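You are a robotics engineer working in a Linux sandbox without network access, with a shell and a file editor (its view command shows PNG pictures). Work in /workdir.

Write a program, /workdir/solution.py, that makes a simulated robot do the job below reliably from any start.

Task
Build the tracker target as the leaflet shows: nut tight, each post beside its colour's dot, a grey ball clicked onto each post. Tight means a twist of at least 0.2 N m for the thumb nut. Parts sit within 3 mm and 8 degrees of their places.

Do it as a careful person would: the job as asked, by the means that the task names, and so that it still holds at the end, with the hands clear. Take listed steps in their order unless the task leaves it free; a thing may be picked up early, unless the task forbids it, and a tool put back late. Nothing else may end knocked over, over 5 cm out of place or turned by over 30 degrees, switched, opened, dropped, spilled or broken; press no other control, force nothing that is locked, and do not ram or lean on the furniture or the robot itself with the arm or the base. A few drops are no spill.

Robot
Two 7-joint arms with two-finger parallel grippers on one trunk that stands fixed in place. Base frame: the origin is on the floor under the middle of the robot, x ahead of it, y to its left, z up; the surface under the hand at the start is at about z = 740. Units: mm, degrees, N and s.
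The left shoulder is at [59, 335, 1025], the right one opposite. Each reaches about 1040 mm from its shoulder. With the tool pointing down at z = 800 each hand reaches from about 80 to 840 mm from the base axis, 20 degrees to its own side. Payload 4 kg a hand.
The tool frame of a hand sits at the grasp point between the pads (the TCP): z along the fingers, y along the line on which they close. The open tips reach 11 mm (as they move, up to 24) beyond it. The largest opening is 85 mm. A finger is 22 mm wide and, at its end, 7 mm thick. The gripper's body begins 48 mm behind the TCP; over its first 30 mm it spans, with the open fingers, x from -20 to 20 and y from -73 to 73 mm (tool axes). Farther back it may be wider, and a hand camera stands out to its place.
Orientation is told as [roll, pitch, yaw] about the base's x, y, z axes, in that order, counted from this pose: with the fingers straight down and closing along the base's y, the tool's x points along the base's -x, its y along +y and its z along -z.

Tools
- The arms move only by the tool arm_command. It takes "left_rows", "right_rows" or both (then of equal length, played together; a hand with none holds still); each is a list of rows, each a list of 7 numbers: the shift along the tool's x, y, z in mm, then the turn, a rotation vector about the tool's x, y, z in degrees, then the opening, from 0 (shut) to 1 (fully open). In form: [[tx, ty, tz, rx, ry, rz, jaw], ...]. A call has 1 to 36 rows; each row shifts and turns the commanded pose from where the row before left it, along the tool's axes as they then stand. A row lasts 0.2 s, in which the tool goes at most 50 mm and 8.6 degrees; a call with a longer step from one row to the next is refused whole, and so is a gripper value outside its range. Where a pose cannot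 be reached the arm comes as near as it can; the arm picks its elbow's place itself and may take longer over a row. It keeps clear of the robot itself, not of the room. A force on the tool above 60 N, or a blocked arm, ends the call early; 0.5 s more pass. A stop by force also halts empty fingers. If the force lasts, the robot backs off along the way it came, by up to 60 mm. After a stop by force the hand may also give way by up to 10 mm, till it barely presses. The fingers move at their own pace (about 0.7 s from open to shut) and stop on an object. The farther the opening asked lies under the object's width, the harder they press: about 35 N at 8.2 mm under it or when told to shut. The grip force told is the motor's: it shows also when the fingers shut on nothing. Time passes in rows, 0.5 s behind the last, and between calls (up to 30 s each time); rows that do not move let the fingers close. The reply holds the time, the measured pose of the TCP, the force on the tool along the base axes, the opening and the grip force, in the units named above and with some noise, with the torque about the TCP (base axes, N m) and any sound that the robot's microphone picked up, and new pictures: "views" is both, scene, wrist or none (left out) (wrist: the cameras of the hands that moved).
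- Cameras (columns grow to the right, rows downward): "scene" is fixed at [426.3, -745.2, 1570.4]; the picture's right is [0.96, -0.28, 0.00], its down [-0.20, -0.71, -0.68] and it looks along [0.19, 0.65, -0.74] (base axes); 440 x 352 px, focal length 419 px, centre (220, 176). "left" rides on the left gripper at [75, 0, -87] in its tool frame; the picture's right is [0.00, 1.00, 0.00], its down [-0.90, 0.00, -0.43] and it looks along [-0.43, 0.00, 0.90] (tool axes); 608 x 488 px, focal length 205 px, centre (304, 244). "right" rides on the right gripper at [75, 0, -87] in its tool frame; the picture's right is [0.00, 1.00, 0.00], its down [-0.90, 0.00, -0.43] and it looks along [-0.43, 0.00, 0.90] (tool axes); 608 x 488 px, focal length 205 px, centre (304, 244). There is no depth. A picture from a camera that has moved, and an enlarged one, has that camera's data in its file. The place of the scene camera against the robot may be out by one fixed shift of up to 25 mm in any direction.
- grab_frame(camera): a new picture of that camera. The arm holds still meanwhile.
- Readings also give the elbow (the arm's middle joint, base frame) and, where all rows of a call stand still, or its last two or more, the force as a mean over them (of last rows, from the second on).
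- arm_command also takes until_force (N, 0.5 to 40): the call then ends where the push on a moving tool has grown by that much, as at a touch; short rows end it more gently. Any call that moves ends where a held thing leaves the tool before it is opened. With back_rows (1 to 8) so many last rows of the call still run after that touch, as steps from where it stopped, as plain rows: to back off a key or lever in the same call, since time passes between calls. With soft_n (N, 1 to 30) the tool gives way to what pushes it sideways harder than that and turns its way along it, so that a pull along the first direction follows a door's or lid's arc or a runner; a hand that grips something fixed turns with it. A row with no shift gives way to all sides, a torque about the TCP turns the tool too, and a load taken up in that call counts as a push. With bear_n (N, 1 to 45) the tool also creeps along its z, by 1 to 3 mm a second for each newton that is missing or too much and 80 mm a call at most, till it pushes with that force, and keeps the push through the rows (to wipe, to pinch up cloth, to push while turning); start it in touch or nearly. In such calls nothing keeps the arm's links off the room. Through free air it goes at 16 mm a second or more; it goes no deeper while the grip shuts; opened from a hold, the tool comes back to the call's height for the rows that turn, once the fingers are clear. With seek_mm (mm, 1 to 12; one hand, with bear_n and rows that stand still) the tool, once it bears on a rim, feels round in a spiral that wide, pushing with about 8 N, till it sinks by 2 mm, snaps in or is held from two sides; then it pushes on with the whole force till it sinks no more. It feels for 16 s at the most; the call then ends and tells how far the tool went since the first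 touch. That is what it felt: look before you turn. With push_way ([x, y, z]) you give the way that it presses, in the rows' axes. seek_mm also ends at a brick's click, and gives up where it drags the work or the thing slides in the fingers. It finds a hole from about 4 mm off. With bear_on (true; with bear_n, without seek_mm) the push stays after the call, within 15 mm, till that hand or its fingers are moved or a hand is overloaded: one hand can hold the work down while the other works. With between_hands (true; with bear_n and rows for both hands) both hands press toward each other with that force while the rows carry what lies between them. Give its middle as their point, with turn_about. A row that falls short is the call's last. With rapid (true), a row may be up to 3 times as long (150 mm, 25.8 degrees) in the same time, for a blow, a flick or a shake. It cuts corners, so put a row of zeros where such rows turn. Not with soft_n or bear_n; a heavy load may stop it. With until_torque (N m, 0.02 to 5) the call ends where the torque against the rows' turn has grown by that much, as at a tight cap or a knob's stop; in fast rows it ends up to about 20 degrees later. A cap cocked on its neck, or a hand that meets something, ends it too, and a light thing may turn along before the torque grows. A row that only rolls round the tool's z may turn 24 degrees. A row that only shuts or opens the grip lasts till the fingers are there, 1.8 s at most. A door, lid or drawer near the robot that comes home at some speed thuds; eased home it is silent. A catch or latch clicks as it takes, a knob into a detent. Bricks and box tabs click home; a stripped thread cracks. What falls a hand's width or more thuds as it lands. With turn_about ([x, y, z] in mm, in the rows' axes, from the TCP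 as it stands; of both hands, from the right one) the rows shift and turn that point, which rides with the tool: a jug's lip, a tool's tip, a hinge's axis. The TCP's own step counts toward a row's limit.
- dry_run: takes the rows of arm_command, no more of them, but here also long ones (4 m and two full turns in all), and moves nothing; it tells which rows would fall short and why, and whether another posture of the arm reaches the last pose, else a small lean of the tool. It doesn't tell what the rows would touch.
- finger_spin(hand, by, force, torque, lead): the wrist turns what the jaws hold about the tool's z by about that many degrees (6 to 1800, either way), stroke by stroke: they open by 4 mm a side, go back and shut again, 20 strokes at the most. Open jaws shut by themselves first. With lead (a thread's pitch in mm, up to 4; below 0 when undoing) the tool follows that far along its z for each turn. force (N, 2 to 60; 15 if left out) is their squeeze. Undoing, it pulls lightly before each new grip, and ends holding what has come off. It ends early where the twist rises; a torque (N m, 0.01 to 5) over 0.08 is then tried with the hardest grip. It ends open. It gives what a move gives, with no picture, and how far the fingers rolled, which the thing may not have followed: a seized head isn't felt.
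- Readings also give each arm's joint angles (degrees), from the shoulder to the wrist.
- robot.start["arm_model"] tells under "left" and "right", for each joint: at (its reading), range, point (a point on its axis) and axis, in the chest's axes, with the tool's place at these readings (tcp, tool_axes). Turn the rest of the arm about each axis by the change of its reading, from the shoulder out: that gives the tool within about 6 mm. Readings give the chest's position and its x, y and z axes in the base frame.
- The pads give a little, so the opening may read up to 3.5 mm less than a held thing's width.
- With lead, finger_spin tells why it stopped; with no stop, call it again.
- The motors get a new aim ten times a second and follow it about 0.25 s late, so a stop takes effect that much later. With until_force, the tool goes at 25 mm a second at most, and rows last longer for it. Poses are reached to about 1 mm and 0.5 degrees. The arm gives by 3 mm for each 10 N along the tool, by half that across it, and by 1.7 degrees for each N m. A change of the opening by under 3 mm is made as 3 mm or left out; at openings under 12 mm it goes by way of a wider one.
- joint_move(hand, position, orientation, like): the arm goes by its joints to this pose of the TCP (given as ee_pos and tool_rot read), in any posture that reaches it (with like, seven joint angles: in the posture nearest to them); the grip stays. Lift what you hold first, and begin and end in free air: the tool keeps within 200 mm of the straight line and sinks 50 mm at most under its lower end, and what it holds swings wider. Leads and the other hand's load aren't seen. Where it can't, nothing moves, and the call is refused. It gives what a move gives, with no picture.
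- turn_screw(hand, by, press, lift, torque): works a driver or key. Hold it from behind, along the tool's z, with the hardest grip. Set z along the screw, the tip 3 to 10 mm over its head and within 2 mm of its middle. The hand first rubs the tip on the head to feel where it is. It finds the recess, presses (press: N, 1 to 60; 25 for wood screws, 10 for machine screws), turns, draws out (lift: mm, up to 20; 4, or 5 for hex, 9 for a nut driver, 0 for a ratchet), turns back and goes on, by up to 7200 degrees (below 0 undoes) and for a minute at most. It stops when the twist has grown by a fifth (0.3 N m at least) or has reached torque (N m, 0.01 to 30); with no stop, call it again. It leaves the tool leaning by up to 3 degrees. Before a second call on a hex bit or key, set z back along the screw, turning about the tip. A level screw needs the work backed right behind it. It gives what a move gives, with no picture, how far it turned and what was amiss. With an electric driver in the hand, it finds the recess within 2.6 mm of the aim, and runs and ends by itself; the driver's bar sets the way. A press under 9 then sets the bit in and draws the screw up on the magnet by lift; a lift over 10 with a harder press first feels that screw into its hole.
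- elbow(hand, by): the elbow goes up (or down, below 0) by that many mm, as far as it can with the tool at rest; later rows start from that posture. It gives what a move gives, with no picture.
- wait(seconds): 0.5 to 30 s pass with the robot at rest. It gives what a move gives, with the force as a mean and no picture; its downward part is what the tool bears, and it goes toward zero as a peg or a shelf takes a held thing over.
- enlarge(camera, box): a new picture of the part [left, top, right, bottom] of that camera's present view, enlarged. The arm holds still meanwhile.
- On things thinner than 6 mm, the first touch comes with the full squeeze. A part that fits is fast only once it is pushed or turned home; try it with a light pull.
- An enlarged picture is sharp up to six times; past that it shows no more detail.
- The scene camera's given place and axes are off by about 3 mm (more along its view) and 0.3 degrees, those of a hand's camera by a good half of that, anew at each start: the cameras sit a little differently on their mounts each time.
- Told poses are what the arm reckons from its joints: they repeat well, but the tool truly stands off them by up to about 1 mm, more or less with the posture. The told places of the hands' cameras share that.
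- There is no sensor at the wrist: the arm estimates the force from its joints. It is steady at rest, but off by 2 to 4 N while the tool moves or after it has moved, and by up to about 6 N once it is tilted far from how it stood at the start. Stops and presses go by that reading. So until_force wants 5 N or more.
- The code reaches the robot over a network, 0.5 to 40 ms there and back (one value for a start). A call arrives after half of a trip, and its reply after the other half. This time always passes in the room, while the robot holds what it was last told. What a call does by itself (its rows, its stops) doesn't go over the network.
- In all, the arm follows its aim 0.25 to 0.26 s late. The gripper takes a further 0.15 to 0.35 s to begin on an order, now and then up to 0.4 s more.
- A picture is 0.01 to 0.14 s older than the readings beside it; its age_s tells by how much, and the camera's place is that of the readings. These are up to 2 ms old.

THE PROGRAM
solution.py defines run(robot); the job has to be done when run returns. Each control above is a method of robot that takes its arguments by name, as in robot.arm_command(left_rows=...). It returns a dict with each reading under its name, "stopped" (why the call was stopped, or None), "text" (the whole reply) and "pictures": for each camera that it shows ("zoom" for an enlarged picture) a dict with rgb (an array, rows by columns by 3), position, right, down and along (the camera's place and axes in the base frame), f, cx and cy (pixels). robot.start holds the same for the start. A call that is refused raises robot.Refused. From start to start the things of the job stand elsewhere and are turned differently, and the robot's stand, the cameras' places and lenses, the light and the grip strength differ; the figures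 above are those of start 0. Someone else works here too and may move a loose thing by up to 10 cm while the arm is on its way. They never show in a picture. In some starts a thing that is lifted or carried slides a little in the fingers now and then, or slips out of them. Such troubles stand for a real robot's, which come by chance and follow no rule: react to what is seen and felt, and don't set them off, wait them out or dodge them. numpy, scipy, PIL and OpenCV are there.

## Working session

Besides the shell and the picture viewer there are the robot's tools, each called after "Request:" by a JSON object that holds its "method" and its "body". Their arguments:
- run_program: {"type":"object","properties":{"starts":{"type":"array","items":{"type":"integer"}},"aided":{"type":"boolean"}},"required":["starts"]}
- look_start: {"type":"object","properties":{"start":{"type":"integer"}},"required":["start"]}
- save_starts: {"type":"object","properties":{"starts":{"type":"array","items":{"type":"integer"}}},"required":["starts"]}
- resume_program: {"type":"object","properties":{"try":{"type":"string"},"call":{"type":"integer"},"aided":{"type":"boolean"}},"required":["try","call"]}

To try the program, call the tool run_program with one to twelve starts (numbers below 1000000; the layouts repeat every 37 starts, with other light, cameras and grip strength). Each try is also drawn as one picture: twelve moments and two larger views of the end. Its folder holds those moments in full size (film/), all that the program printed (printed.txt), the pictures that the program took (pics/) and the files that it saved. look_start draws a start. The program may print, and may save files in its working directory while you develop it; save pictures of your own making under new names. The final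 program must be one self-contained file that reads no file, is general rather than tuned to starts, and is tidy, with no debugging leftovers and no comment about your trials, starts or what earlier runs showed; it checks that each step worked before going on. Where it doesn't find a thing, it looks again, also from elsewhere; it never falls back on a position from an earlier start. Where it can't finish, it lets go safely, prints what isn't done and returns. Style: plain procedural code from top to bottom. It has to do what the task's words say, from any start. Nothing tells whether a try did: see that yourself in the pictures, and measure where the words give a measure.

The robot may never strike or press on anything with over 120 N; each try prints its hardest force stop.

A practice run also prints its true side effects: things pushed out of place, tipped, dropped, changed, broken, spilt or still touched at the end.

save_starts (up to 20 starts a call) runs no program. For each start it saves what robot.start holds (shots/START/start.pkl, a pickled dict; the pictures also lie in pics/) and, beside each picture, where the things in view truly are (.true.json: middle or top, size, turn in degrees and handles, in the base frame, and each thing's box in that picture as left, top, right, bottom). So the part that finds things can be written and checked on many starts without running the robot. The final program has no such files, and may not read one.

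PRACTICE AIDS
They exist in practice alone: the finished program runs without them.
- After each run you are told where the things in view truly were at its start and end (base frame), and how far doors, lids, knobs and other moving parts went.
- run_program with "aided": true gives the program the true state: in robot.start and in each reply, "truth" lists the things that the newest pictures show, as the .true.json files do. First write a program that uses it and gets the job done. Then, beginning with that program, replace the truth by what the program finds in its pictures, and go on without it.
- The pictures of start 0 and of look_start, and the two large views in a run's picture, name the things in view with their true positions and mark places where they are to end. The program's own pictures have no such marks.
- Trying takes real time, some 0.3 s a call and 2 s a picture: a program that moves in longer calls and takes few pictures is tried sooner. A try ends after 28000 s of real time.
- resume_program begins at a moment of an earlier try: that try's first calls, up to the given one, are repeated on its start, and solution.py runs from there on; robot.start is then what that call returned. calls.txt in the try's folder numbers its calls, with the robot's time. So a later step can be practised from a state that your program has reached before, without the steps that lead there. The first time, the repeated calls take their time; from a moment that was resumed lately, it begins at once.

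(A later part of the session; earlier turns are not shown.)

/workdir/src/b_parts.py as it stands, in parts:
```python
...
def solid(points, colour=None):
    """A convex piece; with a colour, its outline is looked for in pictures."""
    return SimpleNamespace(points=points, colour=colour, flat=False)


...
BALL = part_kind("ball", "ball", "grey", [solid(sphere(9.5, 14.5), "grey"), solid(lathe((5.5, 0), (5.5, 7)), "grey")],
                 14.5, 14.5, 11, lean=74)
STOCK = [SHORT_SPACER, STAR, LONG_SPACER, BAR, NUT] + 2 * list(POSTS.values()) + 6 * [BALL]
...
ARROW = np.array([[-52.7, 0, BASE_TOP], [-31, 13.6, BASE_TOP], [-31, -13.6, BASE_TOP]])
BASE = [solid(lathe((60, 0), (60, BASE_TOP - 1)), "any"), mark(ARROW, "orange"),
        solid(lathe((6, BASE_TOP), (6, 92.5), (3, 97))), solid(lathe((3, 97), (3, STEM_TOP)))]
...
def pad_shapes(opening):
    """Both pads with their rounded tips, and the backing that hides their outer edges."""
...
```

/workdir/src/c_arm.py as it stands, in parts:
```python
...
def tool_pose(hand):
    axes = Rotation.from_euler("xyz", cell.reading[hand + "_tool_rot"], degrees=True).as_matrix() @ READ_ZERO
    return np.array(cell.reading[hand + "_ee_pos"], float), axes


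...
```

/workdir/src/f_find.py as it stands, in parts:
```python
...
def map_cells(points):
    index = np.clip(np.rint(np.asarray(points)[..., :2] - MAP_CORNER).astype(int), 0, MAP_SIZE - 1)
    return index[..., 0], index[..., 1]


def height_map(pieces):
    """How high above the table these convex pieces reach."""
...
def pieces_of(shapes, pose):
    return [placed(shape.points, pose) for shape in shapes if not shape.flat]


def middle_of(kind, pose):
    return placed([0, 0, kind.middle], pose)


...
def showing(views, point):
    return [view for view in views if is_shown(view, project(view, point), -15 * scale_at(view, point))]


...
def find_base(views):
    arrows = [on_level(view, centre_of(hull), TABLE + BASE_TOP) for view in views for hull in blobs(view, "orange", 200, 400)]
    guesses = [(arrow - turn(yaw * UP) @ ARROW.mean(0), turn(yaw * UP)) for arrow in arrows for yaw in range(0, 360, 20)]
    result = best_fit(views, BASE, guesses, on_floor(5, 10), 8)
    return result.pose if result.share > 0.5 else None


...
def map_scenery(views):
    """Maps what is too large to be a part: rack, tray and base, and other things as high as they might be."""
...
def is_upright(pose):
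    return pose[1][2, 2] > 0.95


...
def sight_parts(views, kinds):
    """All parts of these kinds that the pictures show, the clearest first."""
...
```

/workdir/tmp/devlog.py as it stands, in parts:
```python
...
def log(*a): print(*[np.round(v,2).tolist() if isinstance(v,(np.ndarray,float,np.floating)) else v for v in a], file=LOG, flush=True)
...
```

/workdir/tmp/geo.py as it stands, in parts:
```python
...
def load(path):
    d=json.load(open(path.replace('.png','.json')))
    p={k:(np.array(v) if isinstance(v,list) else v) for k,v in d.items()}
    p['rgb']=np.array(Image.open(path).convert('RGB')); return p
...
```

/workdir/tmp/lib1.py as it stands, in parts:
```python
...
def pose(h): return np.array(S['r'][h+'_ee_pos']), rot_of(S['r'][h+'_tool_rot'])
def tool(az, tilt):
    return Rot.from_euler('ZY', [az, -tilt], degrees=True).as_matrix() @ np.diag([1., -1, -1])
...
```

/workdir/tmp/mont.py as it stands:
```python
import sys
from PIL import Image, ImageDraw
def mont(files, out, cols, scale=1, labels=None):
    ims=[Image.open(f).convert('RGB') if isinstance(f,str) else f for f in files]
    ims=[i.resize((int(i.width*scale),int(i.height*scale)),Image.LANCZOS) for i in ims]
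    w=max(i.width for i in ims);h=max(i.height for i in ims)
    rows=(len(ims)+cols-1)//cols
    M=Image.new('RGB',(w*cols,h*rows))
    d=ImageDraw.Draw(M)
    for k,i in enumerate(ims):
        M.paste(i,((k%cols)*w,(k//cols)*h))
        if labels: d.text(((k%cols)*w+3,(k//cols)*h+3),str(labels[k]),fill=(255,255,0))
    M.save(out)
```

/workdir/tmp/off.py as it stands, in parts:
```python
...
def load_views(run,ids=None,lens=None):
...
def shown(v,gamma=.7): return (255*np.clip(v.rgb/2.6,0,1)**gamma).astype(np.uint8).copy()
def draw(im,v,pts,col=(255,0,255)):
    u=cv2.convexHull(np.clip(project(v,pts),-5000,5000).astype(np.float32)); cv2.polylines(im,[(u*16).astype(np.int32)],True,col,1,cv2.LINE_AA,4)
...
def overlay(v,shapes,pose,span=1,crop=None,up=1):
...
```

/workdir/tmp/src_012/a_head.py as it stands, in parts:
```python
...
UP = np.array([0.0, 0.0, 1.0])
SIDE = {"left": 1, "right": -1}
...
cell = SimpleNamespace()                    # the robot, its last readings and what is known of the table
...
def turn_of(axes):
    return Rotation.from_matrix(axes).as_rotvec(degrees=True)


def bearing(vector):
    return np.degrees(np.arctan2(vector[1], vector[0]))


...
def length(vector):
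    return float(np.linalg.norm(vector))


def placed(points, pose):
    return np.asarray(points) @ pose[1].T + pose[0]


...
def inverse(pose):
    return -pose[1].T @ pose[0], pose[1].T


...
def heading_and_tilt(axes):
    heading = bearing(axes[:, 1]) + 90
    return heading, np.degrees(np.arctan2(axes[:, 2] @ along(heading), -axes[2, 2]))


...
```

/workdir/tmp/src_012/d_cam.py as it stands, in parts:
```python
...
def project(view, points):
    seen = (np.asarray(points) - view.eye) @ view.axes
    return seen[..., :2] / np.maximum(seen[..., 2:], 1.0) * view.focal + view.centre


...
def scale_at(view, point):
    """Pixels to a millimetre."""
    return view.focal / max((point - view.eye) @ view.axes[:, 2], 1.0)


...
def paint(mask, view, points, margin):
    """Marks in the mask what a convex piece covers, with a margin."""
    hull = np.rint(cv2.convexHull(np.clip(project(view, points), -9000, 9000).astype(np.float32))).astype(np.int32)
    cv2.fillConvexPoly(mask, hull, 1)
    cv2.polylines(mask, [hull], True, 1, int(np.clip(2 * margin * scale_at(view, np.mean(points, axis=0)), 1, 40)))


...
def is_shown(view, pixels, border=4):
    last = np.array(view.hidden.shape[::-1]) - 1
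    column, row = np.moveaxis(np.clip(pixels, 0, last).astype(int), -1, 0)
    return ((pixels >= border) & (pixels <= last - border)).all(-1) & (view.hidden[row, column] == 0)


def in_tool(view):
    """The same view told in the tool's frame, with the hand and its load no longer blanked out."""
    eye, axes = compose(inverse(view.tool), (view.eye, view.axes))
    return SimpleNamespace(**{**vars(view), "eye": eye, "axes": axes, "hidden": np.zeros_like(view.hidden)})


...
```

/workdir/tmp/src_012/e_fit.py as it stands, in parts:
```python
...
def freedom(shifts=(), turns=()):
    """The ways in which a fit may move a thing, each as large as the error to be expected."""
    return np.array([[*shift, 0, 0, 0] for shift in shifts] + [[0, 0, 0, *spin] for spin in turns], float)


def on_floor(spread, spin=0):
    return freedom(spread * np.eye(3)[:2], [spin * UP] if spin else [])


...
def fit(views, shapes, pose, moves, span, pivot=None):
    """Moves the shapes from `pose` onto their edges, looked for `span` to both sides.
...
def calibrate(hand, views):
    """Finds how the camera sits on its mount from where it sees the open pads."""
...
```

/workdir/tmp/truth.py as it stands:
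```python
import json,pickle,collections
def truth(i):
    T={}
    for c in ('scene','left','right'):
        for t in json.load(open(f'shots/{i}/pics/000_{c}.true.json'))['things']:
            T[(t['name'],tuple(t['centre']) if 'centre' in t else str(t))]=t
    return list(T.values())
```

Request:
{"method": "run_program", "body": {"starts": [0,2,16], "aided": true}}

```text
start 0: the program ran to its end; ended at 1041 s after 459 calls; force stops 0; side effects: none; picture: runs/014_start0/film.png
truly, at the start (base frame, mm): short spacer middle [600.0, 195.0, 750.0], turned -64.0 degrees; four-armed star middle [869.0, 206.0, 748.0], turned 10.0 degrees; long spacer middle [599.0, -123.0, 755.0], turned 125.0 degrees; two-armed bar middle [824.0, -42.0, 748.0], turned 178.0 degrees; long post middle [737.0, 255.0, 784.0], turned -90.0 degrees; medium post middle [683.0, 205.0, 774.0], turned -90.0 degrees; short post middle [585.0, 86.0, 760.0], turned -7.0 degrees; medium post middle [737.0, 205.0, 774.0], turned -90.0 degrees; long post middle [737.0, 155.0, 784.0], turned -90.0 degrees; short post middle [520.0, 332.0, 760.0], turned 151.0 degrees; thumb nut middle [799.0, -197.0, 747.0], turned 132.0 degrees; marker ball middle [637.0, -203.0, 752.0], turned 83.0 degrees; marker ball middle [537.0, -338.0, 752.0], turned -130.0 degrees; marker ball middle [715.0, -412.0, 760.0], turned -172.0 degrees; marker ball middle [693.0, -199.0, 752.0], turned -55.0 degrees; marker ball middle [659.0, -268.0, 752.0], turned -74.0 degrees
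truly, at the end (base frame, mm): short spacer middle [725.0, -95.0, 766.0], turned -79.0 degrees; four-armed star middle [727.0, -93.0, 784.0], turned -90.0 degrees; long spacer middle [725.0, -94.0, 807.0], turned 111.0 degrees; two-armed bar middle [728.0, -94.0, 830.0], turned -90.0 degrees; long post middle [783.0, -100.0, 866.0], turned -121.0 degrees; medium post middle [683.0, -145.0, 810.0], turned -106.0 degrees; short post middle [674.0, -87.0, 846.0], turned -37.0 degrees; medium post middle [772.0, -40.0, 810.0], turned -120.0 degrees; long post middle [760.0, -169.0, 820.0], turned -104.0 degrees; short post middle [690.0, -17.0, 800.0], turned 121.0 degrees; thumb nut middle [725.0, -95.0, 845.0], turned -23.0 degrees; marker ball middle [760.0, -169.0, 867.0], turned 85.0 degrees; marker ball middle [690.0, -17.0, 827.0], turned -101.0 degrees; marker ball middle [772.0, -40.0, 847.0], turned -171.0 degrees; marker ball middle [674.0, -87.0, 873.0], turned -117.0 degrees; marker ball middle [683.0, -145.0, 847.0], turned -60.0 degrees

start 2: the program ran to its end; ended at 1740 s after 753 calls; force stops 0; side effects: none; picture: runs/014_start2/film.png
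truly, at the start (base frame, mm): short spacer middle [454.0, 171.0, 750.0], turned 171.0 degrees; four-armed star middle [770.0, 141.0, 748.0], turned -95.0 degrees; long spacer middle [702.0, -211.0, 755.0], turned 151.0 degrees; two-armed bar middle [782.0, -201.0, 748.0], turned 158.0 degrees; long post middle [637.0, 305.0, 784.0], turned -90.0 degrees; medium post middle [583.0, 255.0, 774.0], turned -90.0 degrees; short post middle [481.0, 31.0, 760.0], turned -142.0 degrees; medium post middle [637.0, 255.0, 774.0], turned -90.0 degrees; long post middle [637.0, 205.0, 784.0], turned -90.0 degrees; short post middle [500.0, 383.0, 760.0], turned 12.0 degrees; thumb nut middle [771.0, -67.0, 747.0], turned -165.0 degrees; marker ball middle [482.0, -178.0, 752.0], turned -70.0 degrees; marker ball middle [546.0, -320.0, 748.0], turned -14.0 degrees; marker ball middle [474.0, -362.0, 752.0], turned 107.0 degrees; marker ball middle [689.0, -266.0, 752.0], turned 96.0 degrees; marker ball middle [599.0, -338.0, 760.0], turned 158.0 degrees
truly, at the end (base frame, mm): short spacer middle [625.0, -44.0, 766.0], turned 127.0 degrees; four-armed star middle [627.0, -43.0, 784.0], turned -90.0 degrees; long spacer middle [626.0, -44.0, 807.0], turned 136.0 degrees; two-armed bar middle [628.0, -45.0, 830.0], turned -90.0 degrees; long post middle [660.0, -119.0, 820.0], turned -120.0 degrees; medium post middle [671.0, 11.0, 810.0], turned -37.0 degrees; short post middle [574.0, -38.0, 846.0], turned -157.0 degrees; medium post middle [583.0, -95.0, 810.0], turned -89.0 degrees; long post middle [683.0, -50.0, 866.0], turned -105.0 degrees; short post middle [589.0, 33.0, 800.0], turned -18.0 degrees; thumb nut middle [625.0, -45.0, 845.0], turned 153.0 degrees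; marker ball middle [660.0, -119.0, 867.0], turned -70.0 degrees; marker ball middle [546.0, -320.0, 748.0], turned -14.0 degrees; marker ball middle [589.0, 33.0, 827.0], turned 136.0 degrees; marker ball middle [671.0, 11.0, 847.0], turned 157.0 degrees; marker ball middle [583.0, -95.0, 847.0], turned -172.0 degrees
star on the stem: the star is no longer between the fingers
bar on the stem: the fingers closed to 0.0 mm instead of on the bar
blue post on the star: the blue post is not to be seen on its seat
ball on the green post on the bar: neither hand can get at the ball
ball on the green post on the bar: neither hand can get at the ball
ball on the green post on the bar: neither hand can get at the ball
ball on the green post on the bar: neither hand can get at the ball
ball on the green post on the bar: neither hand can get at the ball
Not done: ball on the green post on the bar

start 16: the program ran to its end; ended at 1866 s after 765 calls; force stops 0; side effects: none; picture: runs/014_start16/film.png
truly, at the start (base frame, mm): short spacer middle [720.0, 395.0, 750.0], turned -76.0 degrees; four-armed star middle [702.0, 264.0, 748.0], turned -76.0 degrees; long spacer middle [575.0, -71.0, 755.0], turned 108.0 degrees; two-armed bar middle [737.0, -77.0, 748.0], turned -179.0 degrees; long post middle [587.0, 405.0, 784.0], turned -90.0 degrees; medium post middle [533.0, 355.0, 774.0], turned -90.0 degrees; short post middle [561.0, 239.0, 746.0], turned -1.0 degrees; medium post middle [587.0, 355.0, 774.0], turned -90.0 degrees; long post middle [587.0, 305.0, 784.0], turned -90.0 degrees; short post middle [441.0, 307.0, 760.0], turned 17.0 degrees; thumb nut middle [650.0, -55.0, 747.0], turned -114.0 degrees; marker ball middle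 [463.0, -12.0, 752.0], turned -107.0 degrees; marker ball middle [451.0, -94.0, 752.0], turned 28.0 degrees; marker ball middle [559.0, -206.0, 760.0], turned 43.0 degrees; marker ball middle [500.0, -134.0, 752.0], turned -100.0 degrees; marker ball middle [653.0, -125.0, 752.0], turned 2.0 degrees
truly, at the end (base frame, mm): short spacer middle [575.0, 56.0, 766.0], turned -134.0 degrees; four-armed star middle [577.0, 57.0, 784.0], turned -87.0 degrees; long spacer middle [575.0, 55.0, 807.0], turned 114.0 degrees; two-armed bar middle [578.0, 56.0, 830.0], turned -87.0 degrees; long post middle [613.0, -18.0, 820.0], turned -132.0 degrees; medium post middle [619.0, 112.0, 810.0], turned -119.0 degrees; short post middle [523.0, 60.0, 846.0], turned 115.0 degrees; medium post middle [535.0, 2.0, 810.0], turned -177.0 degrees; long post middle [633.0, 53.0, 866.0], turned -117.0 degrees; short post middle [536.0, 131.0, 800.0], turned 157.0 degrees; thumb nut middle [575.0, 55.0, 845.0], turned -102.0 degrees; marker ball middle [463.0, -12.0, 752.0], turned -107.0 degrees; marker ball middle [451.0, -94.0, 752.0], turned 28.0 degrees; marker ball middle [559.0, -206.0, 760.0], turned 43.0 degrees; marker ball middle [500.0, -134.0, 752.0], turned -100.0 degrees; marker ball middle [653.0, -125.0, 752.0], turned 2.0 degrees
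red post on the star: the red post is not to be seen on its seat
red post on the star: the red post has slid too far in the fingers
green post on the bar: the green post is not to be seen on its seat
green post on the bar: no green post is to be seen
green post on the bar: no green post is to be seen
green post on the bar: no green post is to be seen
green post on the bar: no green post is to be seen
green post on the bar: no green post is to be seen
green post on the bar: no green post is to be seen
green post on the bar: no green post is to be seen
green post on the bar: no green post is to be seen
green post on the bar: no green post is to be seen
Not done: green post on the bar
```

```bash
cd /workdir; cat > tmp/lg.sh <<'E'
#!/bin/bash
# compact log: notes and stops only
awk '/^ +[0-9]+ /{ if ($0 ~ /STOP|reach|sound|Sound|click|thud|heard|\[.[a-z]/) print; next} {print}' /workdir/runs/$1/log.txt | sed -e 's/\[-\?[0-9]*, -\?[0-9]*, -\?[0-9]*, -\?[0-9]*, -\?[0-9]*, -\?[0-9]*, -\?[0-9]*\]//' -e 's/np.float64//g' -e 's/stopped in row \([0-9]*\) ([a-z]* hand): the force on the tool changed by as much as was asked; the commanded pose now lies on the row.s line, as far along as the tool got/touch/' -e "s/{'until_force': \([0-9]*\)}/u\1/" -e 's/, / /g' -e 's/\.0\b//g' | grep -v '^survey' | cut -c1-${2:-200}
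E
tmp/lg.sh 014_start2 170 | grep -v "arm_c.*touch\"\]$" | head -120
```

```text
PLAN short spacer on the stem [454.17 171.12 740] right 2.04 60 35 True [624.39 -44.36 756]
close 41 short spacer [454.95 170.89 740] [0.78 -0.23 0] True [0.58 0.56]
load 47 short spacer 0.64 0.63 | [0.73 0.2 0.5] 0.08 | [0.83 0.35 0.24] 2.53
load 49 short spacer 0.64 0.62 | [-0.51 -0.01 -0] 0.33 | [-0.92 -0.07 -0.33] -5.66
measure 50 0.95 63.92 [0.41 -0.45 0] [0 0 -0.07]
over [0.05 -0.45 95.88]
down [0.15 0.35 0.58]
home [0.15 0.35 0.58]
measure 57 0.55 78.81 [0.36 -0.15 0] [0 0 0]
PLAN star on the stem [768.26 138.75 740] left 0.14 -45 10 True [624.39 -44.36 776]
close 63 star [768.28 139.6 740] [0.02 0.85 0] True [0.74]
load 70 star 0.83 0.82 | [-0.14 0.16 -0.84] -0 | [-0.14 0.16 -0.87] -0.05
  71 arm_c l 129.4 [748.5 109.8 889.5] -44.1 10.1 F [-1.3 0.4 -0.3] w 0 21.3   ['STOP:stopped in row 7 (left hand): the held thing left the tool; the commanded pose is no
TROUBLE the star is no longer between the fingers
PLAN star on the stem [759.08 126.46 740] left 0.05 -30 10 True [624.39 -44.36 776]
close 109 star [759.25 126.73 740] [0.17 0.27 0] True [0.83]
load 115 star 0.75 0.74 | [0.01 -0.11 -0.93] -0.01 | [-0 -0.1 -0.99] 0.03
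load 117 star 0.74 0.74 | [0.15 -0.39 0.11] -0.01 | [0.15 -0.39 0.11] -0
measure 118 0.95 69.47 [0.55 -1.11 0] [0 0 -0.15]
over [0.23 0.38 75.37]
down [-0.32 0.36 -0.93]
home [-0.32 0.36 -0.93]
measure 125 0.91 294.03 [0.26 -0.37 0] [0 0 0.05]
PLAN long spacer on the stem [701.33 -210.7 740] right 0.06 15 5 True [624.39 -44.36 792]
close 131 long spacer [701.92 -210.77 740] [0.6 -0.07 0] True [0.96 0.96]
load 138 long spacer 0.7 0.68 | [-0.21 -0.1 -0.85] -0.78 | [-0.4 -0.2 -1.19] -0.84
load 140 long spacer 0.78 0.73 | [-0.65 0.28 -0.11] 0 | [-0.68 0.25 -0.17] -0.1
measure 141 0.94 97.54 [-0.27 0.07 0] [0 0 -0.1]
over [-0.13 -0.19 60.35]
down [0.51 0.31 -1.45]
home [0.51 0.31 -1.45]
measure 148 0.6 85.64 [0.84 0.1 0] [0 0 0]
PLAN bar on the stem [782.57 -198.04 740] right 1.67 -60 15 True [624.39 -44.36 822]
close 151 bar [782.67 -196.6 740] [0.1 1.44 0] True [0.92]
TROUBLE the fingers closed to 0 mm instead of on the bar
PLAN bar on the stem [811.7 -244.01 740] right 2.62 -30 20 True [624.39 -44.36 822]
close 197 bar [811.85 -243.28 740] [0.15 0.73 0] True [0.86]
PLAN bar on the stem [811.85 -243.28 740] right 3.23 -30 25 True [624.39 -44.36 822]
close 200 bar [812.06 -243.49 740] [0.21 -0.21 0] True [0.84]
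load 206 bar 0.77 0.72 | [1.37 -0.59 -0.31] 0.22 | [1.34 -0.58 -0.35] 0.37
load 209 bar 0.78 0.74 | [0.9 0.17 -0.02] -0.16 | [0.91 0.16 -0.01] -0.23
measure 210 0.94 56.66 [1.24 -0.68 0] [0 0 -0.16]
over [0.06 -0.23 30.33]
down [0.08 -0.08 -0.46]
home [0.08 -0.08 -0.46]
measure 220 0.83 146.55 [1.35 -0.28 0] [0 0 -0.23]
PLAN thumb nut tight [770.46 -67.08 740] right 2.26 30 20 False [560 110 740]
close 223 thumb nut [770.52 -67.02 740] [0.06 0.07 0] True [0.78 0.77]
load 229 thumb nut 0.53 0.54 | [-0.02 -0.21 -0.92] 3.12 | [-2.84 -1.8 -8.56] 7.28
PLAN thumb nut tight [560 110 740] right 0 45 0 True [625.73 -44.64 838]
close 239 thumb nut [561.1 110.03 740] [1.1 0.03 0] True [0.9 0.9]
PLAN thumb nut tight [561.11 110.06 740] right 0 45 0 True [625.73 -44.64 838]
close 242 thumb nut [560.87 110.03 740] [-0.24 -0.03 0] True [0.92 0.92]
load 249 thumb nut 0.69 0.65 | [0.54 -0.45 -0.59] -0.8 | [0.18 -0.75 -1.21] -1.11
load 251 thumb nut 0.71 0.69 | [-0.53 0.37 -0.09] 0.01 | [-0.71 0.34 -0.31] 0
measure 252 0.86 181.46 [-0.8 -0.28 0] [0 0 0.03]
over [0.44 0.03 14.63]
down [0.04 0.23 5.03]
home [0.04 0.23 5.03]
  258 finge r 584.4 [624.5 -44.5 869.7] -140.3 -0.2 F [1.6 -0.4 -0.6] w 37.2 0  {'by': 1500 'force': 15 'torque': 0.35 'lead': 0.75} ['fingers rolled: 890' 'strokes: 6']
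  259 finge r 657.3 [625.3 -44.1 867.8] -150.4 0.2 F [1 -0.1 -1] w 37.2 0.2  {'by': 1500 'force': 15 'torque': 0.35 'lead': 0.75} ['fingers rolled: 910' 'strokes: 6']
  260 finge r 707.4 [624.8 -44.6 866.6] -3.4 1.2 F [0.4 -0.5 -1] w 37.2 0.1  {'by': 1500 'force': 15 'torque': 0.35 'lead': 0.75} ['STOP:the twist at the wrist rose to th
measure 264 0.81 84.66 [-1.07 -0.22 0] [0 0 0]
PLAN red post on the star [500.04 382.04 740] left 0 0 5 True [588.04 33.09 780]
close 269 red post [499.74 382.67 740] [-0.3 0.63 0] True [0.93 0.93]
load 276 red post 0.73 0.78 | [-0.73 0.04 -0.6] -1.91 | [-3.99 0.05 -5.16] 0.28
load 278 red post 0.8 0.75 | [0.28 0.26 0.74] -0.03 | [0.94 -0.17 1.76] -0.9
measure 279 0.92 144.92 [0.17 0.02 0] [0 0 0]
over [0.36 0.09 13.44]
down [0.2 0.23 8.54]
load 286 red post 0.79 0.77 | [0.53 -0.14 0.31] -0.58 | [-2.7 1.29 -5.19] 1.9
measure 287 0.92 144.02 [0.36 0.12 0] [0 0 0]
over [-0.39 -0.32 12.86]
down [-0.55 0.72 0.66]
home [-0.55 0.72 0.66]
measure 294 0.85 60.11 [0.43 -0.34 0] [0 0 0]
PLAN blue post on the star [582.89 254.87 744] left 0.01 -15 5 True [582.39 -95.43 780]
close 297 blue post [582.62 255.18 744] [-0.27 0.31 0] True [0.82 0.82]
load 304 blue post 0.61 0.76 | [-0.37 0.07 -0.01] -0.06 | [-3.27 0.87 -4.14] 0.92
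load 306 blue post 0.76 0.78 | [0.32 0.06 -0.22] -0.17 | [-0.36 0.6 -1.45] 0.39
measure 307 0.85 153.97 [0.26 0.13 0] [0 0 0]
over [0.59 0.14 13.77]
down [0.69 -0.66 5.47]
home [0.69 -0.66 5.47]
  313 arm_c l 799.6 [583.9 -97.5 848.2] -44.9 4.6 F [-0.4 -0.1 -0.3] w 23.7 0.1   ['heard: thud']
measure 316 0 0 [-0.02 0.08 0] [0 0 0]
measure 318 0.19 12.51 [-2.88 2.41 0] [0 0 0]
measure 320 0.05 3.25 [-1.17 2.3 0] [0 0 0]
TROUBLE the blue post is not to be seen on its seat
PLAN blue post on the star [637.95 254.29 744] left 0.12 -45 0 True [582.39 -95.43 780]
close 357 blue post [636.47 255.61 744] [-1.47 1.31 0] True [0.84 0.84]
load 364 blue post 0.66 0.73 | [-0.28 0.26 -0.15] -1.49 | [-2.64 2.73 -4.05] 0.32
load 366 blue post 0.64 0.72 | [0.2 -0.12 -0.09] -0.15 | [-2.36 2.36 -4.36] 1.99
measure 367 0.76 137.16 [0.13 0.2 0] [0 0 0]
over [-0.35 -0.19 13.05]
down [-0.88 0.54 0.25]
home [-0.88 0.54 0.25]
measure 376 0.82 57.25 [-0.1 -0.03 0] [0 0 0]
PLAN blue post on the star [562.44 -80.23 746] left 4.71 -95.52 0 False [451.85 283.75 746]
close 379 blue post [562.62 -79.68 746] [0.18 0.55 0] False [0.85 0.86]
load 385 blue post 0.72 0.58 | [-0.1 0.37 0.05] 1.16 | [-0.28 -0.55 0.85] 6.4
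PLAN blue post on the star [451.85 283.75 746] left 2.45 30 -45 True [670.74 10.58 780]
close 396 blue post [451.46 283.37 746] [-0.39 -0.38 0] False [0.89 0.88]
load 402 blue post 0.75 0.45 | [-0.67 -0.21 0.55] 0.22 | [-3.95 -2.09 1.31] 1.4
load 405 blue post 0.87 0.84 | [0.59 -1.06 0.13] -0.53 | [0.24 -0.78 1.9] -0.26
measure 406 0.64 23.65 [0.31 -0.32 0] [0 0 0]
over [0.27 -0 13.37]
down [0.9 -0.55 -1.53]
home [0.9 -0.55 -1.53]
measure 413 0.8 58.64 [0.02 -0.12 0] [0 0 0]
PLAN green post on the star [637.1 304.33 744] left 0.1 0 15 True [659.55 -118.93 780]
close 416 green post [637.14 305.22 744] [0.04 0.9 0] True [0.68 0.68]
load 426 green post 0.73 0.81 | [-0.29 0.06 -0.3] -0.02 | [-2.23 0.06 -4.44] 1.06
load 428 green post 0.77 0.82 | [-0.39 -0.11 0.2] 0.01 | [-1.65 0.63 -2.96] 0.84
measure 429 0.87 125.94 [0.02 -0.17 0] [0 0 0]
over [-0.17 -0.23 13.22]
down [0.23 -0.63 -0.38]
home [0.23 -0.63 -0.38]
measure 437 0.69 50.44 [0.14 -0.4 0] [0 0 0]
PLAN red post on the bar [480.48 30.74 740] right 0 45 5 True [574.19 -37.77 826]
```

```bash
cd /workdir && sed -n '/^measure 307/,/^measure 316/p' runs/014_start2/log.txt | cut -c1-150; cat > tmp/tr.py <<'E'
import pickle,sys
T=pickle.load(open(f'/workdir/runs/{sys.argv[1]}/truth.pkl','rb'))
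for i in map(int,sys.argv[3:]):
    print(i,[(t['centre'],t['yaw'],t['tilt']) for t in T.get(i,[]) if sys.argv[2] in t['name']])
E
python tmp/tr.py 014_start2 medium 297 304 306 307 316; tmp/lg.sh 014_start16 170 | grep -v "arm_c.*touch\"\]$" | sed -n '/^PLAN red post/,$p' | head -90
```

```text
measure 307 0.85 153.97 [0.26, 0.13, 0.0] [0.0, 0.0, 0.0]
  308 arm_c l 791.3 [586.1, -96.9, 868.6] -44.4 4.4 F [-1.2, 1.2, 0.0] w 12.0 26.5 [43, 56, 13, 49, -12, 71, 11]  
  309 arm_c l 792.8 [585.2, -97.3, 856.3] -44.4 4.3 F [1.4, 0.2, 0.8] w 12.0 26.8 [43, 57, 13, 50, -12, 69, 11]  
  310 arm_c l 793.9 [585.2, -97.3, 856.3] -44.9 4.3 F [1.4, 0.1, 1.2] w 12.0 26.8 [43, 57, 13, 50, -12, 69, 12]  
  311 arm_c l 795.0 [584.3, -97.4, 856.9] -44.9 4.6 F [1.1, -0.8, 0.5] w 12.0 27.2 [44, 56, 13, 51, -12, 68, 11]  
over [0.59, 0.14, 13.77]
  312 arm_c l 797.3 [584.4, -98.2, 848.6] -44.9 4.6 F [-0.5, 0.0, 0.8] w 12.0 26.6 [44, 57, 13, 51, -12, 68, 11] {'until_force': 7} ["STOP:stopped in 
down [0.69, -0.66, 5.47]
home [0.69, -0.66, 5.47]
  313 arm_c l 799.6 [583.9, -97.5, 848.2] -44.9 4.6 F [-0.4, -0.1, -0.3] w 23.7 0.1 [44, 57, 13, 51, -12, 67, 11]  ['heard: thud']
  314 arm_c l 800.7 [583.5, -97.6, 868.2] -44.9 4.6 F [-0.4, -0.2, -2.0] w 23.7 0.1 [44, 55, 13, 50, -11, 70, 11]  
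  315 arm_c l 802.5 [584.1, -97.4, 903.2] -44.9 4.6 F [-0.3, 0.8, -0.2] w 23.7 0.0 [43, 54, 13, 46, -11, 75, 11]  
measure 316 0.0 0.0 [-0.02, 0.08, 0.0] [0.0, 0.0, 0.0]
297 [([583.0, 255.0, 774.0], -90.0, 0), ([637.0, 255.0, 774.0], -90.0, 0)]
304 [([583.0, 255.0, 830.0], -90.0, 0), ([637.0, 255.0, 774.0], -90.0, 0)]
306 [([573.0, -85.0, 840.0], -120.0, 1), ([637.0, 255.0, 774.0], -90.0, 0)]
307 [([573.0, -85.0, 840.0], -120.0, 1), ([637.0, 255.0, 774.0], -90.0, 0)]
316 [([561.0, -111.0, 746.0], 175.0, 90), ([637.0, 255.0, 774.0], -90.0, 0)]
PLAN red post on the star [440.66 306.84 740] left 0 0 5 True [535.5 130.91 780]
close 165 red post [441.28 306.78 740] [0.62 -0.05 0] True [0.9 0.9]
load 172 red post 0.78 0.8 | [-0.99 -0.3 -0.39] -1.85 | [-1.38 -0.26 -1.25] -1.36
load 174 red post 0.61 0.82 | [0.24 0.27 -0.22] -0.18 | [-3.34 2.35 -6.73] 2.63
measure 175 0.91 139.98 [0.28 0.48 0] [0 0 0]
over [-0.21 -0.09 12.86]
down [-0.21 0.21 3.16]
home [-0.21 0.21 3.16]
measure 182 0.01 0.38 [0.11 0.28 0] [0 0 0]
measure 184 0.1 5.72 [1.29 2.66 0] [0 0 0]
measure 186 0.1 5.38 [-0.33 -0.59 0] [0 0 0]
TROUBLE the red post is not to be seen on its seat
PLAN red post on the star [560.98 259.81 746] left 5.83 -89.14 0 False [430.51 311.25 746]
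close 223 red post [562.35 260.09 746] [1.37 0.29 0] False [0.82 0.8]
load 230 red post 0.69 0.65 | [-0.14 0.52 -0.25] 0.35 | [-0.07 5.32 -7.9] 7.28
PLAN red post on the star [430.51 311.25 746] left 3.4 -30 -45 True [535.5 130.91 780]
close 239 red post [430.06 311.66 746] [-0.45 0.41 0] False [0.8 0.77]
load 245 red post 0.8 0.48 | [-1.51 0.82 0.27] 0.55 | [0.39 -0.19 2.14] -5.32
load 247 red post 0.82 0.57 | [-0.11 0.01 0.14] -1.96 | [-1.07 0.36 -2.5] 2.53
measure 248 0.61 27.97 [0.43 0.77 0] [0 0 0]
TROUBLE the red post has slid too far in the fingers
PLAN red post on the star [338.13 218.83 746] left 4.27 -26.25 -40 True [535.5 130.91 780]
close 291 red post [378.15 199.49 746] [40.02 -19.34 0] False [0.57 0.78]
PLAN red post on the star [378.17 199.48 746] right 5.95 -204.46 0 False [427.5 -300 746]
close 296 red post [377.38 201.78 746] [-0.78 2.3 0] False [0.76 0.76]
load 306 red post 0.66 0.56 | [1.24 0.31 -0.26] 2.37 | [4.58 -1 -6.81] 8.75
PLAN red post on the star [427.5 -300 746] right 3.39 0 -45 True [535.5 130.91 780]
close 318 red post [427.33 -295.05 746] [-0.17 4.95 0] False [0.17 0.72]
load 324 red post 0.79 0.6 | [-1.07 -0.12 0.07] 0.67 | [-5.63 -0.04 0.03] 2.7
load 327 red post 0.78 0.51 | [0.07 0.42 0.03] 0.21 | [-0.27 0.38 -4.09] 3.66
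measure 328 0.83 67.48 [-0.66 1.87 0] [0 0 0]
over [-0.02 0.14 12.13]
down [0.37 -0.2 -1.17]
home [0.37 -0.2 -1.17]
measure 337 0.74 54.3 [-0.75 1.33 0] [0 0 0]
PLAN blue post on the star [587.85 355.69 744] left 0.14 45 5 True [535.73 2.26 780]
close 342 blue post [587.63 354.63 744] [-0.22 -1.06 0] True [0.72 0.72]
load 349 blue post 0.65 0.66 | [-0.43 0.16 0.08] -0.28 | [-1.25 -0.68 -4.23] -1.23
load 351 blue post 0.7 0.8 | [-0.23 -0.06 0.03] -0.03 | [-2.04 1.54 -3.44] 1.16
measure 352 0.81 146.89 [-0.58 0.11 0] [0 0 0]
over [-0.37 -0.23 13.51]
down [-0.27 0.07 0.01]
home [-0.27 0.07 0.01]
measure 359 0.85 61.4 [-0.93 0.03 0] [0 0 0]
PLAN blue post on the star [533.88 355.67 744] left 0 0 5 True [619.14 112.2 780]
close 362 blue post [533.41 355.2 744] [-0.47 -0.47 0] True [0.78 0.77]
load 370 blue post 0.63 0.75 | [0.13 0.4 -0.01] -0.05 | [-2.73 0.35 -4.01] 0.99
load 372 blue post 0.74 0.77 | [-0.38 0.13 -0.16] -0.19 | [-1.5 0.62 -1.83] 0.6
measure 373 0.68 119.19 [-0.03 -0.03 0] [0 0 0]
over [-0.28 -0.15 13.36]
down [-1.27 0.1 4.46]
home [-1.27 0.1 4.46]
measure 380 0.83 57.91 [-0.38 -0.17 0] [0 0 0]
PLAN green post on the star [588.57 405.81 744] left 0.01 15 5 True [613.88 -17.69 780]
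close 383 green post [587.43 405.27 744] [-1.14 -0.54 0] True [0.65 0.65]
load 393 green post 0.84 0.75 | [-0.01 -0.28 -0.11] -0.29 | [-1.92 -0.68 -2.55] 0.68
load 395 green post 0.75 0.76 | [-0.19 0.24 0.12] 0.16 | [-1.76 1.13 -2.46] 0.97
measure 396 0.85 136.16 [-0.87 -0.52 0] [0 0 0]
over [0.46 -0.82 13.31]
down [-0.04 -0.32 -0.19]
home [-0.04 -0.32 -0.19]
measure 407 0.81 58.88 [-0.94 -0.65 0] [0 0 0]
PLAN red post on the bar [470.43 288.51 746] left 6.67 -29.68 10 False [461.25 30.51 746]
close 410 red post [432.6 310.96 746] [-37.83 22.45 0] False [0.52 0.79]
PLAN red post on the bar [432.61 310.95 746] left 2.89 -30.13 -45 True [522.5 61.83 826]
close 413 red post [431.36 310.6 746] [-1.25 -0.35 0] False [0.78 0.77]
load 423 red post 0.78 0.5 | [-1.15 0.35 0.33] 0.94 | [0.25 -0.65 1.39] -2.31
load 425 red post 0.82 0.49 | [0.52 -0.05 0.01] -1.6 | [2.15 -0.83 3.79] 7.58
measure 426 0.69 80.34 [1.57 -2.17 0] [0 0 0]
over [-0.07 -0.17 13.18]
down [-0.21 0.04 -1.39]
home [-0.21 0.04 -1.39]
measure 437 0.72 52.37 [1.04 -2.03 0] [0 0 0]
PLAN green post on the bar [588.6 304.89 744] left 0 0 5 True [632.29 55.36 826]
close 440 green post [587.42 304.98 744] [-1.17 0.09 0] True [0.62 0.54]
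load 447 green post 0.78 0.75 | [-0.1 -0.01 0.22] -0.11 | [-1.5 0.03 -1.82] 0.47
load 449 green post 0.59 0.57 | [0.47 -0.1 0.1] 0.49 | [-0.19 0.23 -0.95] 0.64
measure 450 0.66 110.22 [0.71 -3.03 0] [0 0 0]
over [0.27 0.08 13.11]
down [0.19 -0.18 0.11]
home [0.19 -0.18 0.11]
measure 459 0.58 42 [0.74 -2.92 0] [0 0 0]
measure 461 0.81 59.29 [0.57 -3.14 0] [0 0 0]
measure 463 0.86 62.6 [0.44 -3.61 0] [0 0 0]
TROUBLE the green post is not to be seen on its seat
TROUBLE no green post is to be seen
TROUBLE no green post is to be seen
TROUBLE no green post is to be seen
TROUBLE no green post is to be seen
TROUBLE no green post is to be seen
```

```bash
cd /workdir && tmp/lg.sh 014_start16 170 | grep -v "arm_c.*touch\"\]$" | sed -n '1,/^PLAN red post/p' | grep -v "^close\|^home\|^load"; python - <<'E'
import pickle
T=pickle.load(open('runs/014_start16/truth.pkl','rb')); last=None
for i,ts in T.items():
    s=[(t['name'][:4],t['yaw'],t['tilt']) for t in ts if 'armed' in t['name']]
    if s!=last and i<180: print(i,s)
    last=s
E
cat > tmp/slides.py <<'E'
exec(open('/workdir/tmp/off.py').read())
for run in sys.argv[1:]:
    T=pickle.load(open(f'runs/{run}/truth.pkl','rb')); V={d['id']:d for d in pickle.load(open(f'runs/{run}/views.pkl','rb'))}
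    prev=None
    for l in open(f'runs/{run}/log.txt'):
        if l.startswith('close'): prev=None
        if not l.startswith('load'): continue
        i=int(l.split()[1]); d=V[i]; cell.reading=d['reading']; tool=tool_pose(d['hand'])
        t=min(T[i],key=lambda t:length(np.array(t['centre'])-tool[0])); c=placed(np.array(t['centre']),inverse(tool))
        lean=heading_and_tilt(tool[1])[1]
        if prev is not None and (length(c-prev[0])>2 or abs(t['tilt']-prev[1])>2) and abs(lean-prev[2])<8: log(run,i,t['name'],'moved in tool',(c-prev[0]).round(1),'tilt',prev[1],t['tilt'],'lean',round(lean))
        if prev is None and 2<t['tilt']<60: log(run,i,t['name'],'tilt at first look',t['tilt'])
        prev=c,t['tilt'],lean
E
python tmp/slides.py 014_start0 014_start2 014_start16
```

```text
PLAN short spacer on the stem [721.27 394.8 740] left 1.97 15 40 True [574.55 56.96 756]
measure 53 0.86 49.22 [1.43 -1.79 0] [0 0 -0.13]
over [0.13 0.11 95.92]
down [0.01 0.01 -2.56]
measure 60 0.67 95.54 [1.4 -1.17 0] [0 0 0]
PLAN star on the stem [702.02 262.66 740] left 0.11 -15 15 True [574.55 56.96 776]
measure 74 0.93 42.95 [1.35 -2.32 0] [0 0 0]
over [-0.03 -0.11 76.01]
down [-0.13 -0.11 0.11]
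measure 84 0.86 256.58 [1.07 -2.12 0] [0 0 0.08]
PLAN long spacer on the stem [574.7 -69.41 740] right 0.01 30 5 True [574.55 56.96 792]
measure 100 0.94 109.35 [-0.17 0.39 0] [0 0 -1.61]
over [0.27 -0.32 60.67]
down [-0.23 -0.91 -2.34]
measure 111 0.64 90.14 [0.05 0.02 0] [0 0 0]
PLAN bar on the stem [736.42 -71.51 740] right 2.9 0 30 True [574.55 56.96 822]
measure 124 0.87 67.64 [-0.04 1.26 0] [0 0 -1.32]
over [-0.3 -0.16 29.83]
down [0.24 -0.42 -0.62]
measure 131 0.67 89.12 [-0.23 0.62 0] [0 0 0.07]
PLAN thumb nut tight [650.04 -53.41 740] right 0.1 -15 0 True [574.33 57.58 838]
measure 147 0.83 157.62 [-0.29 -0.78 0] [0 0 0.34]
over [-0.29 -0.07 13.67]
down [-0.23 -0.86 4.47]
  154 finge r 334 [574 55.9 868.7] -137.9 -0.7 F [-1.3 -1.6 1.1] w 38 0.1  {'by': 1500 'force': 15 'torque': 0.35 'lead': 0.75} ['fingers rolled: 890' 'strokes: 6']
  155 finge r 394.1 [573.8 56 867.3] -137.9 0.1 F [0.5 -0.5 0.7] w 36 0.2  {'by': 1500 'force': 15 'torque': 0.35 'lead': 0.75} ['fingers rolled: 720' 'strokes: 5']
  156 finge r 457.8 [574.1 56.1 865.8] 11.5 0.7 F [-2.4 0.4 1] w 36 0  {'by': 1500 'force': 15 'torque': 0.35 'lead': 0.75} ['STOP:the twist at the wrist rose to the torq
measure 160 0.8 83.12 [0.24 -1.01 0] [0 0 0]
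PLAN red post on the star [440.66 306.84 740] left 0 0 5 True [535.5 130.91 780]
1 [('four', -76.0, 0), ('two-', -179.0, 0)]
68 [('four', -77.0, 0), ('two-', -179.0, 0)]
69 [('four', -81.0, 0), ('two-', -179.0, 0)]
72 [('four', -87.0, 0), ('two-', -179.0, 0)]
77 [('four', -88.0, 0), ('two-', -179.0, 0)]
78 [('four', -87.0, 0), ('two-', -179.0, 0)]
122 [('four', -87.0, 0), ('two-', -87.0, 1)]
127 [('four', -87.0, 0), ('two-', -87.0, 0)]
014_start0 446 long post moved in tool [60.2, 287.1, 116.5] tilt 0 0 lean 25
014_start2 590 short post moved in tool [111.5, 75.5, -9.9] tilt 74 0 lean 5
014_start16 52 short spacer moved in tool [1.2, 1.6, -0.5] tilt 0 1 lean 41
```

```bash
cd /workdir && cat >> tmp/off.py <<'E'

def first_survey(run):
    D=pickle.load(open(f'/workdir/runs/{run}/views.pkl','rb'))[:17]; ids=[d['id'] for d in D]
    V=load_views(run,ids); lens={}
    for h in SIDE:
        cell.arms[h].lens=np.zeros(3); calibrate(h,[v for v in V if v.focal>500 and v.hand==h]); lens[h]=cell.arms[h].lens
    return [v for v in load_views(run,ids,lens=lens) if v.focal<500],lens
E
cat > tmp/t.py <<'E'
exec(open('tmp/off.py').read())
for run in sorted(glob.glob('runs/01[024]_*')):
    run=os.path.basename(run); V,lens=first_survey(run); b=find_base(V)
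    R=[fit([v],BASE,b,on_floor(3,5),4) for v in V if is_shown(v,project(v,placed(ARROW,b))).all()]
    y=np.array([bearing(r.pose[1][:,0]) for r in R]); w=np.array([r.hits for r in R])
    log(run,b[0][:2],bearing(b[1][:,0]),'each',y.round(1),w.round(),'->',np.median(y),(y*w**2).sum()/(w**2).sum(),lens['left'].round(1),lens['right'].round(1))
E
python tmp/t.py | sed -e 's/, / /g' -e 's/\.0\b//g'
```

```text
010_start0 [726.07 -94.47] -0.11 each [0.1 -0.1] [89 90] -> -0.02 -0.02 [-0.1 0.9 -2.8] [-1.9 0.3 0.3]
010_start13 [674.34 -146.46] 0.24 each [0.1 -0] [92 89] -> 0.03 0.03 [-0.5 -0.7 0.7] [0.4 0 -1.2]
010_start16 [575.23 55.67] 1.27 each [-0.1 0.2] [62 88] -> 0.03 0.08 [1.2 -0.5 0.3] [0.6 1.2 -1.2]
010_start22 [576.21 -145.86] -0.05 each [-0.1 -0] [76 87] -> -0.06 -0.06 [-0.7 1.6 0.5] [-0.4 3.2 -4.2]
010_start24 [573.91 6.49] 0.27 each [0] [87] -> 0.04 0.04 [1 -0.6 0.3] [-1.4 -0.7 0.3]
010_start33 [674.11 56.04] -0.08 each [0.2 -0.3] [88 92] -> -0.03 -0.04 [3.8 1 -3.4] [1 0.2 0.1]
010_start34 [574.96 -145.12] -0.25 each [-0.2 -0.2] [72 88] -> -0.21 -0.22 [-0.4 0.3 -0.1] [0.5 -1 -0.1]
010_start36 [626.17 4.67] -0.25 each [-1.5 0.1 -0] [64 92 67] -> -0.04 -0.32 [-0.6 0.2 0.2] [-0.3 -0.4 -0.2]
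010_start8 [624.93 -45.54] 0.26 each [-0 0.2 0] [86 92 66] -> 0.02 0.06 [1 -0.8 2] [1 0.2 -3.4]
010_start9 [625.05 3.54] -0.04 each [-0.4 -0.2 -0.3] [63 92 67] -> -0.34 -0.28 [1.1 -1 -1] [-0 0.8 -0.4]
012_start22 [576.1 -145.34] 0.14 each [-0.1 0 -0.2] [92 79 67] -> -0.09 -0.08 [-1.4 1.6 1.1] [-0.9 2.5 -3.8]
012_start8 [624.74 -45.52] 0.41 each [0.6 -0] [80 62] -> 0.31 0.39 [0.4 -0.3 2.4] [0.8 0.2 -3.3]
014_start0 [725.92 -94.32] -0.08 each [0.1 0] [89 93] -> 0.04 0.04 [-0.4 1 -2.9] [-2.4 0.1 0.8]
014_start16 [575.1 56.98] 3.6 each [0.2 -0.1 0.3] [85 56 80] -> 0.16 0.15 [0.9 -0.4 0.5] [0.8 0.8 -1.6]
014_start2 [624.54 -44.02] 0.5 each [0.2 -0.3] [76 62] -> -0.08 -0.03 [-0.2 -0.6 2.9] [-2.6 2.2 1.4]
```

```bash
cd /workdir && cat > tmp/t2.py <<'E'
exec(open('tmp/off.py').read())
import collections
S=collections.defaultdict(list); ims=[]
for run in ('014_start0','014_start2','014_start16'):
    T=pickle.load(open(f'runs/{run}/truth.pkl','rb'))
    L=[l for l in open(f'runs/{run}/log.txt') if l.startswith('load')]
    F={f['id']:f for f in pickle.load(open(f'runs/{run}/fits.pkl','rb'))}
    K={int(l.split()[1]):k for l in L for k in STOCK if l.split(' ',2)[2].startswith(k.name)}
    for V in load_views(run,list(K)):
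        i=V.id; k=K[i]
        if k.family=='frame': continue
        t=min(T[i],key=lambda t:length(np.array(t['centre'])-V.tool[0]))
        if t['tilt']>3 or length(np.array(t['centre'])-V.tool[0])>70: continue
        v=in_tool(V); plumb=UP@V.tool[1]; level=np.cross([0,1,0],plumb); A=np.column_stack([np.cross([0,1,0],plumb),[0,1,0],plumb])
        c=placed(np.array(t['centre'])+(k.grip-k.height/2)*UP,inverse(V.tool)); c[1]=0; p=(c-k.grip*plumb,A)
        sh=[s if s.flat else solid(s.points,'any') for s in k.shapes]
        for mode in (0,1):
            if mode:
                for s in pad_shapes(V.opening)[::2]: paint(v.hidden,v,s.points,1.2)
            r=fit([v],sh,p,freedom([2*level,[0,.7,0],2*plumb],[[0,3,0]]),3,c); d=placed([0,0,k.grip],r.pose)-c
            S[k.name,mode].append([r.share,d@level,d@plumb,turn_of(r.pose[1]@A.T)[1]])
            if mode and k.family=='post' and abs(d@plumb)>1.5 and len(ims)<8: ims.append(overlay(v,sh,r.pose,.8,crop=360))
for k,a in sorted(S.items()): a=np.array(a); log(k,len(a),'mean',a.mean(0),'sd',a.std(0),'min share',a[:,0].min())
if ims: mont(ims,'tmp/a.png',4,1)
E
python tmp/t2.py
```

```text
('ball', 0) 19 mean [0.79, -0.1, 0.37, 0.16] sd [0.19, 0.7, 0.74, 0.37] min share 0.0
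('ball', 1) 19 mean [0.87, -0.14, 0.45, 0.13] sd [0.21, 0.66, 0.65, 0.37] min share 0.0
('blue post', 0) 13 mean [0.72, 1.3, -2.08, 0.11] sd [0.04, 1.3, 1.25, 0.64] min share 0.67
('blue post', 1) 13 mean [0.8, -0.41, 0.18, -0.86] sd [0.06, 0.56, 0.49, 0.87] min share 0.67
('green post', 0) 12 mean [0.73, 0.27, -0.92, 0.11] sd [0.08, 0.68, 1.03, 0.32] min share 0.57
('green post', 1) 12 mean [0.84, -0.02, 0.03, -0.01] sd [0.07, 0.51, 0.55, 0.32] min share 0.7
('long spacer', 0) 6 mean [0.67, 0.47, -1.38, 0.43] sd [0.06, 0.67, 1.44, 1.16] min share 0.62
('long spacer', 1) 6 mean [0.7, 0.04, -0.72, 0.06] sd [0.08, 0.45, 1.09, 1.11] min share 0.59
('red post', 0) 14 mean [0.8, 2.21, -2.91, 0.65] sd [0.08, 1.8, 2.3, 1.59] min share 0.54
('red post', 1) 14 mean [0.7, 0.61, -0.47, -0.09] sd [0.11, 0.37, 0.56, 2.13] min share 0.46
('short spacer', 0) 6 mean [0.6, -0.44, -2.37, 3.66] sd [0.04, 0.96, 2.0, 6.04] min share 0.51
('short spacer', 1) 6 mean [0.58, -0.17, -0.07, 0.32] sd [0.11, 0.48, 0.74, 1.15] min share 0.41
('thumb nut', 0) 8 mean [0.67, 0.55, -0.73, 0.78] sd [0.06, 0.64, 0.99, 2.69] min share 0.55
('thumb nut', 1) 8 mean [0.69, 0.27, -0.27, 1.11] sd [0.06, 0.55, 0.94, 2.65] min share 0.56
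```

```bash
cd /workdir && grep "^survey" runs/014_start2/log.txt | tail -2 | cut -c1-200; cat > tmp/t.py <<'E'
exec(open('tmp/off.py').read())
run='014_start2'; V,lens=first_survey(run); cell.base=find_base(V); map_scenery(V)
S=[s for s in sight_parts(V,[BALL])]; s=[s for s in S if not is_upright(s.pose)][0]; log(s.pose[0],middle_of(BALL,s.pose),s.pose[1][:,2],s.share)
c=middle_of(BALL,s.pose); ims=[]
for v in sorted(showing(V,c),key=lambda v:-scale_at(v,c))[:3]:
    u=project(v,c); sc=scale_at(v,c); im=shown(v,.6)
    for p in pieces_of(BALL.shapes,s.pose): draw(im,v,p)
    ims.append(Image.fromarray(im).crop([int(x) for x in (*(u-60*sc),*(u+60*sc))]).resize((380,380),Image.LANCZOS))
i,j=map_cells(c); H=np.maximum(cell.floor,height_map(pieces_of(BALL.shapes,s.pose)))[i-60:i+60,j-60:j+60]
ims.append(Image.fromarray((H*12).astype(np.uint8)[::-1,::-1]).convert('RGB').resize((380,380)))
mont(ims,'tmp/a.png',4,1)
E
python tmp/t.py
```

```text
survey [('ball', [555.0, -314.0, 746.0], np.False_)]
survey [('ball', [555.0, -314.0, 746.0], np.False_)]
[554.91, -314.04, 745.5] [542.77, -320.89, 749.5] [-0.84, -0.47, 0.28] 0.95
```

View /workdir/tmp/a.png

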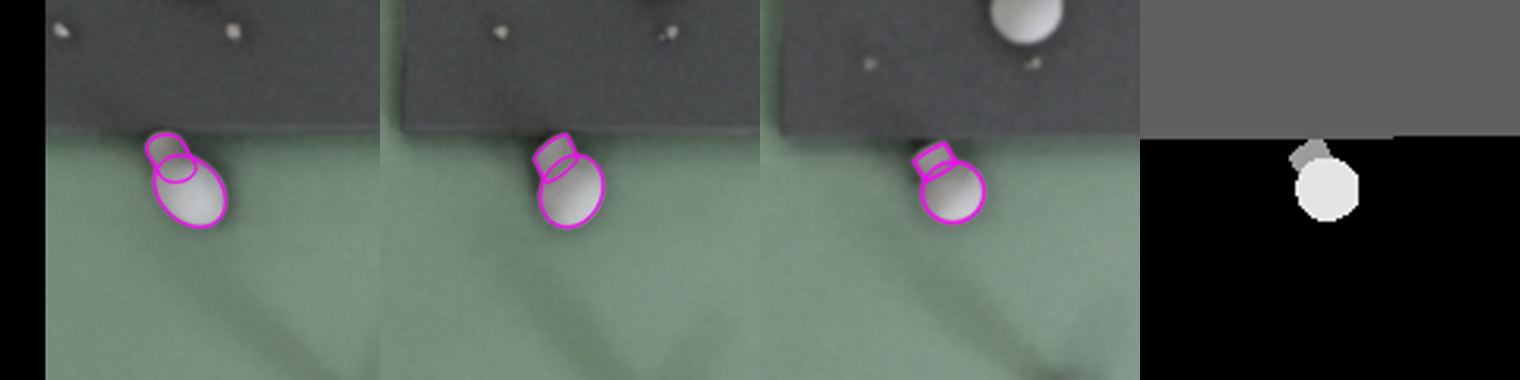

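```bash
cd /workdir && cat > tmp/t.py <<'E'
exec(open('tmp/off.py').read())
ims=[]
for run in ('014_start2','014_start0','012_start8','014_start16'):
    V,lens=first_survey(run); cell.base=find_base(V); c=cell.base[0]+[-15,-300,8]
    v=max(V,key=lambda v:-length(project(v,c)-v.centre))
    g=np.stack(np.mgrid[70:-70:-1/3,100:-100:-1/3,:1],-1)[:,:,0]+c
    ims.append(Image.fromarray(cv2.remap(shown(v,.6),project(v,g).astype(np.float32),None,cv2.INTER_CUBIC)))
mont(ims,'tmp/a.png',2,1)
E
python tmp/t.py
```

```text
(no output)
```

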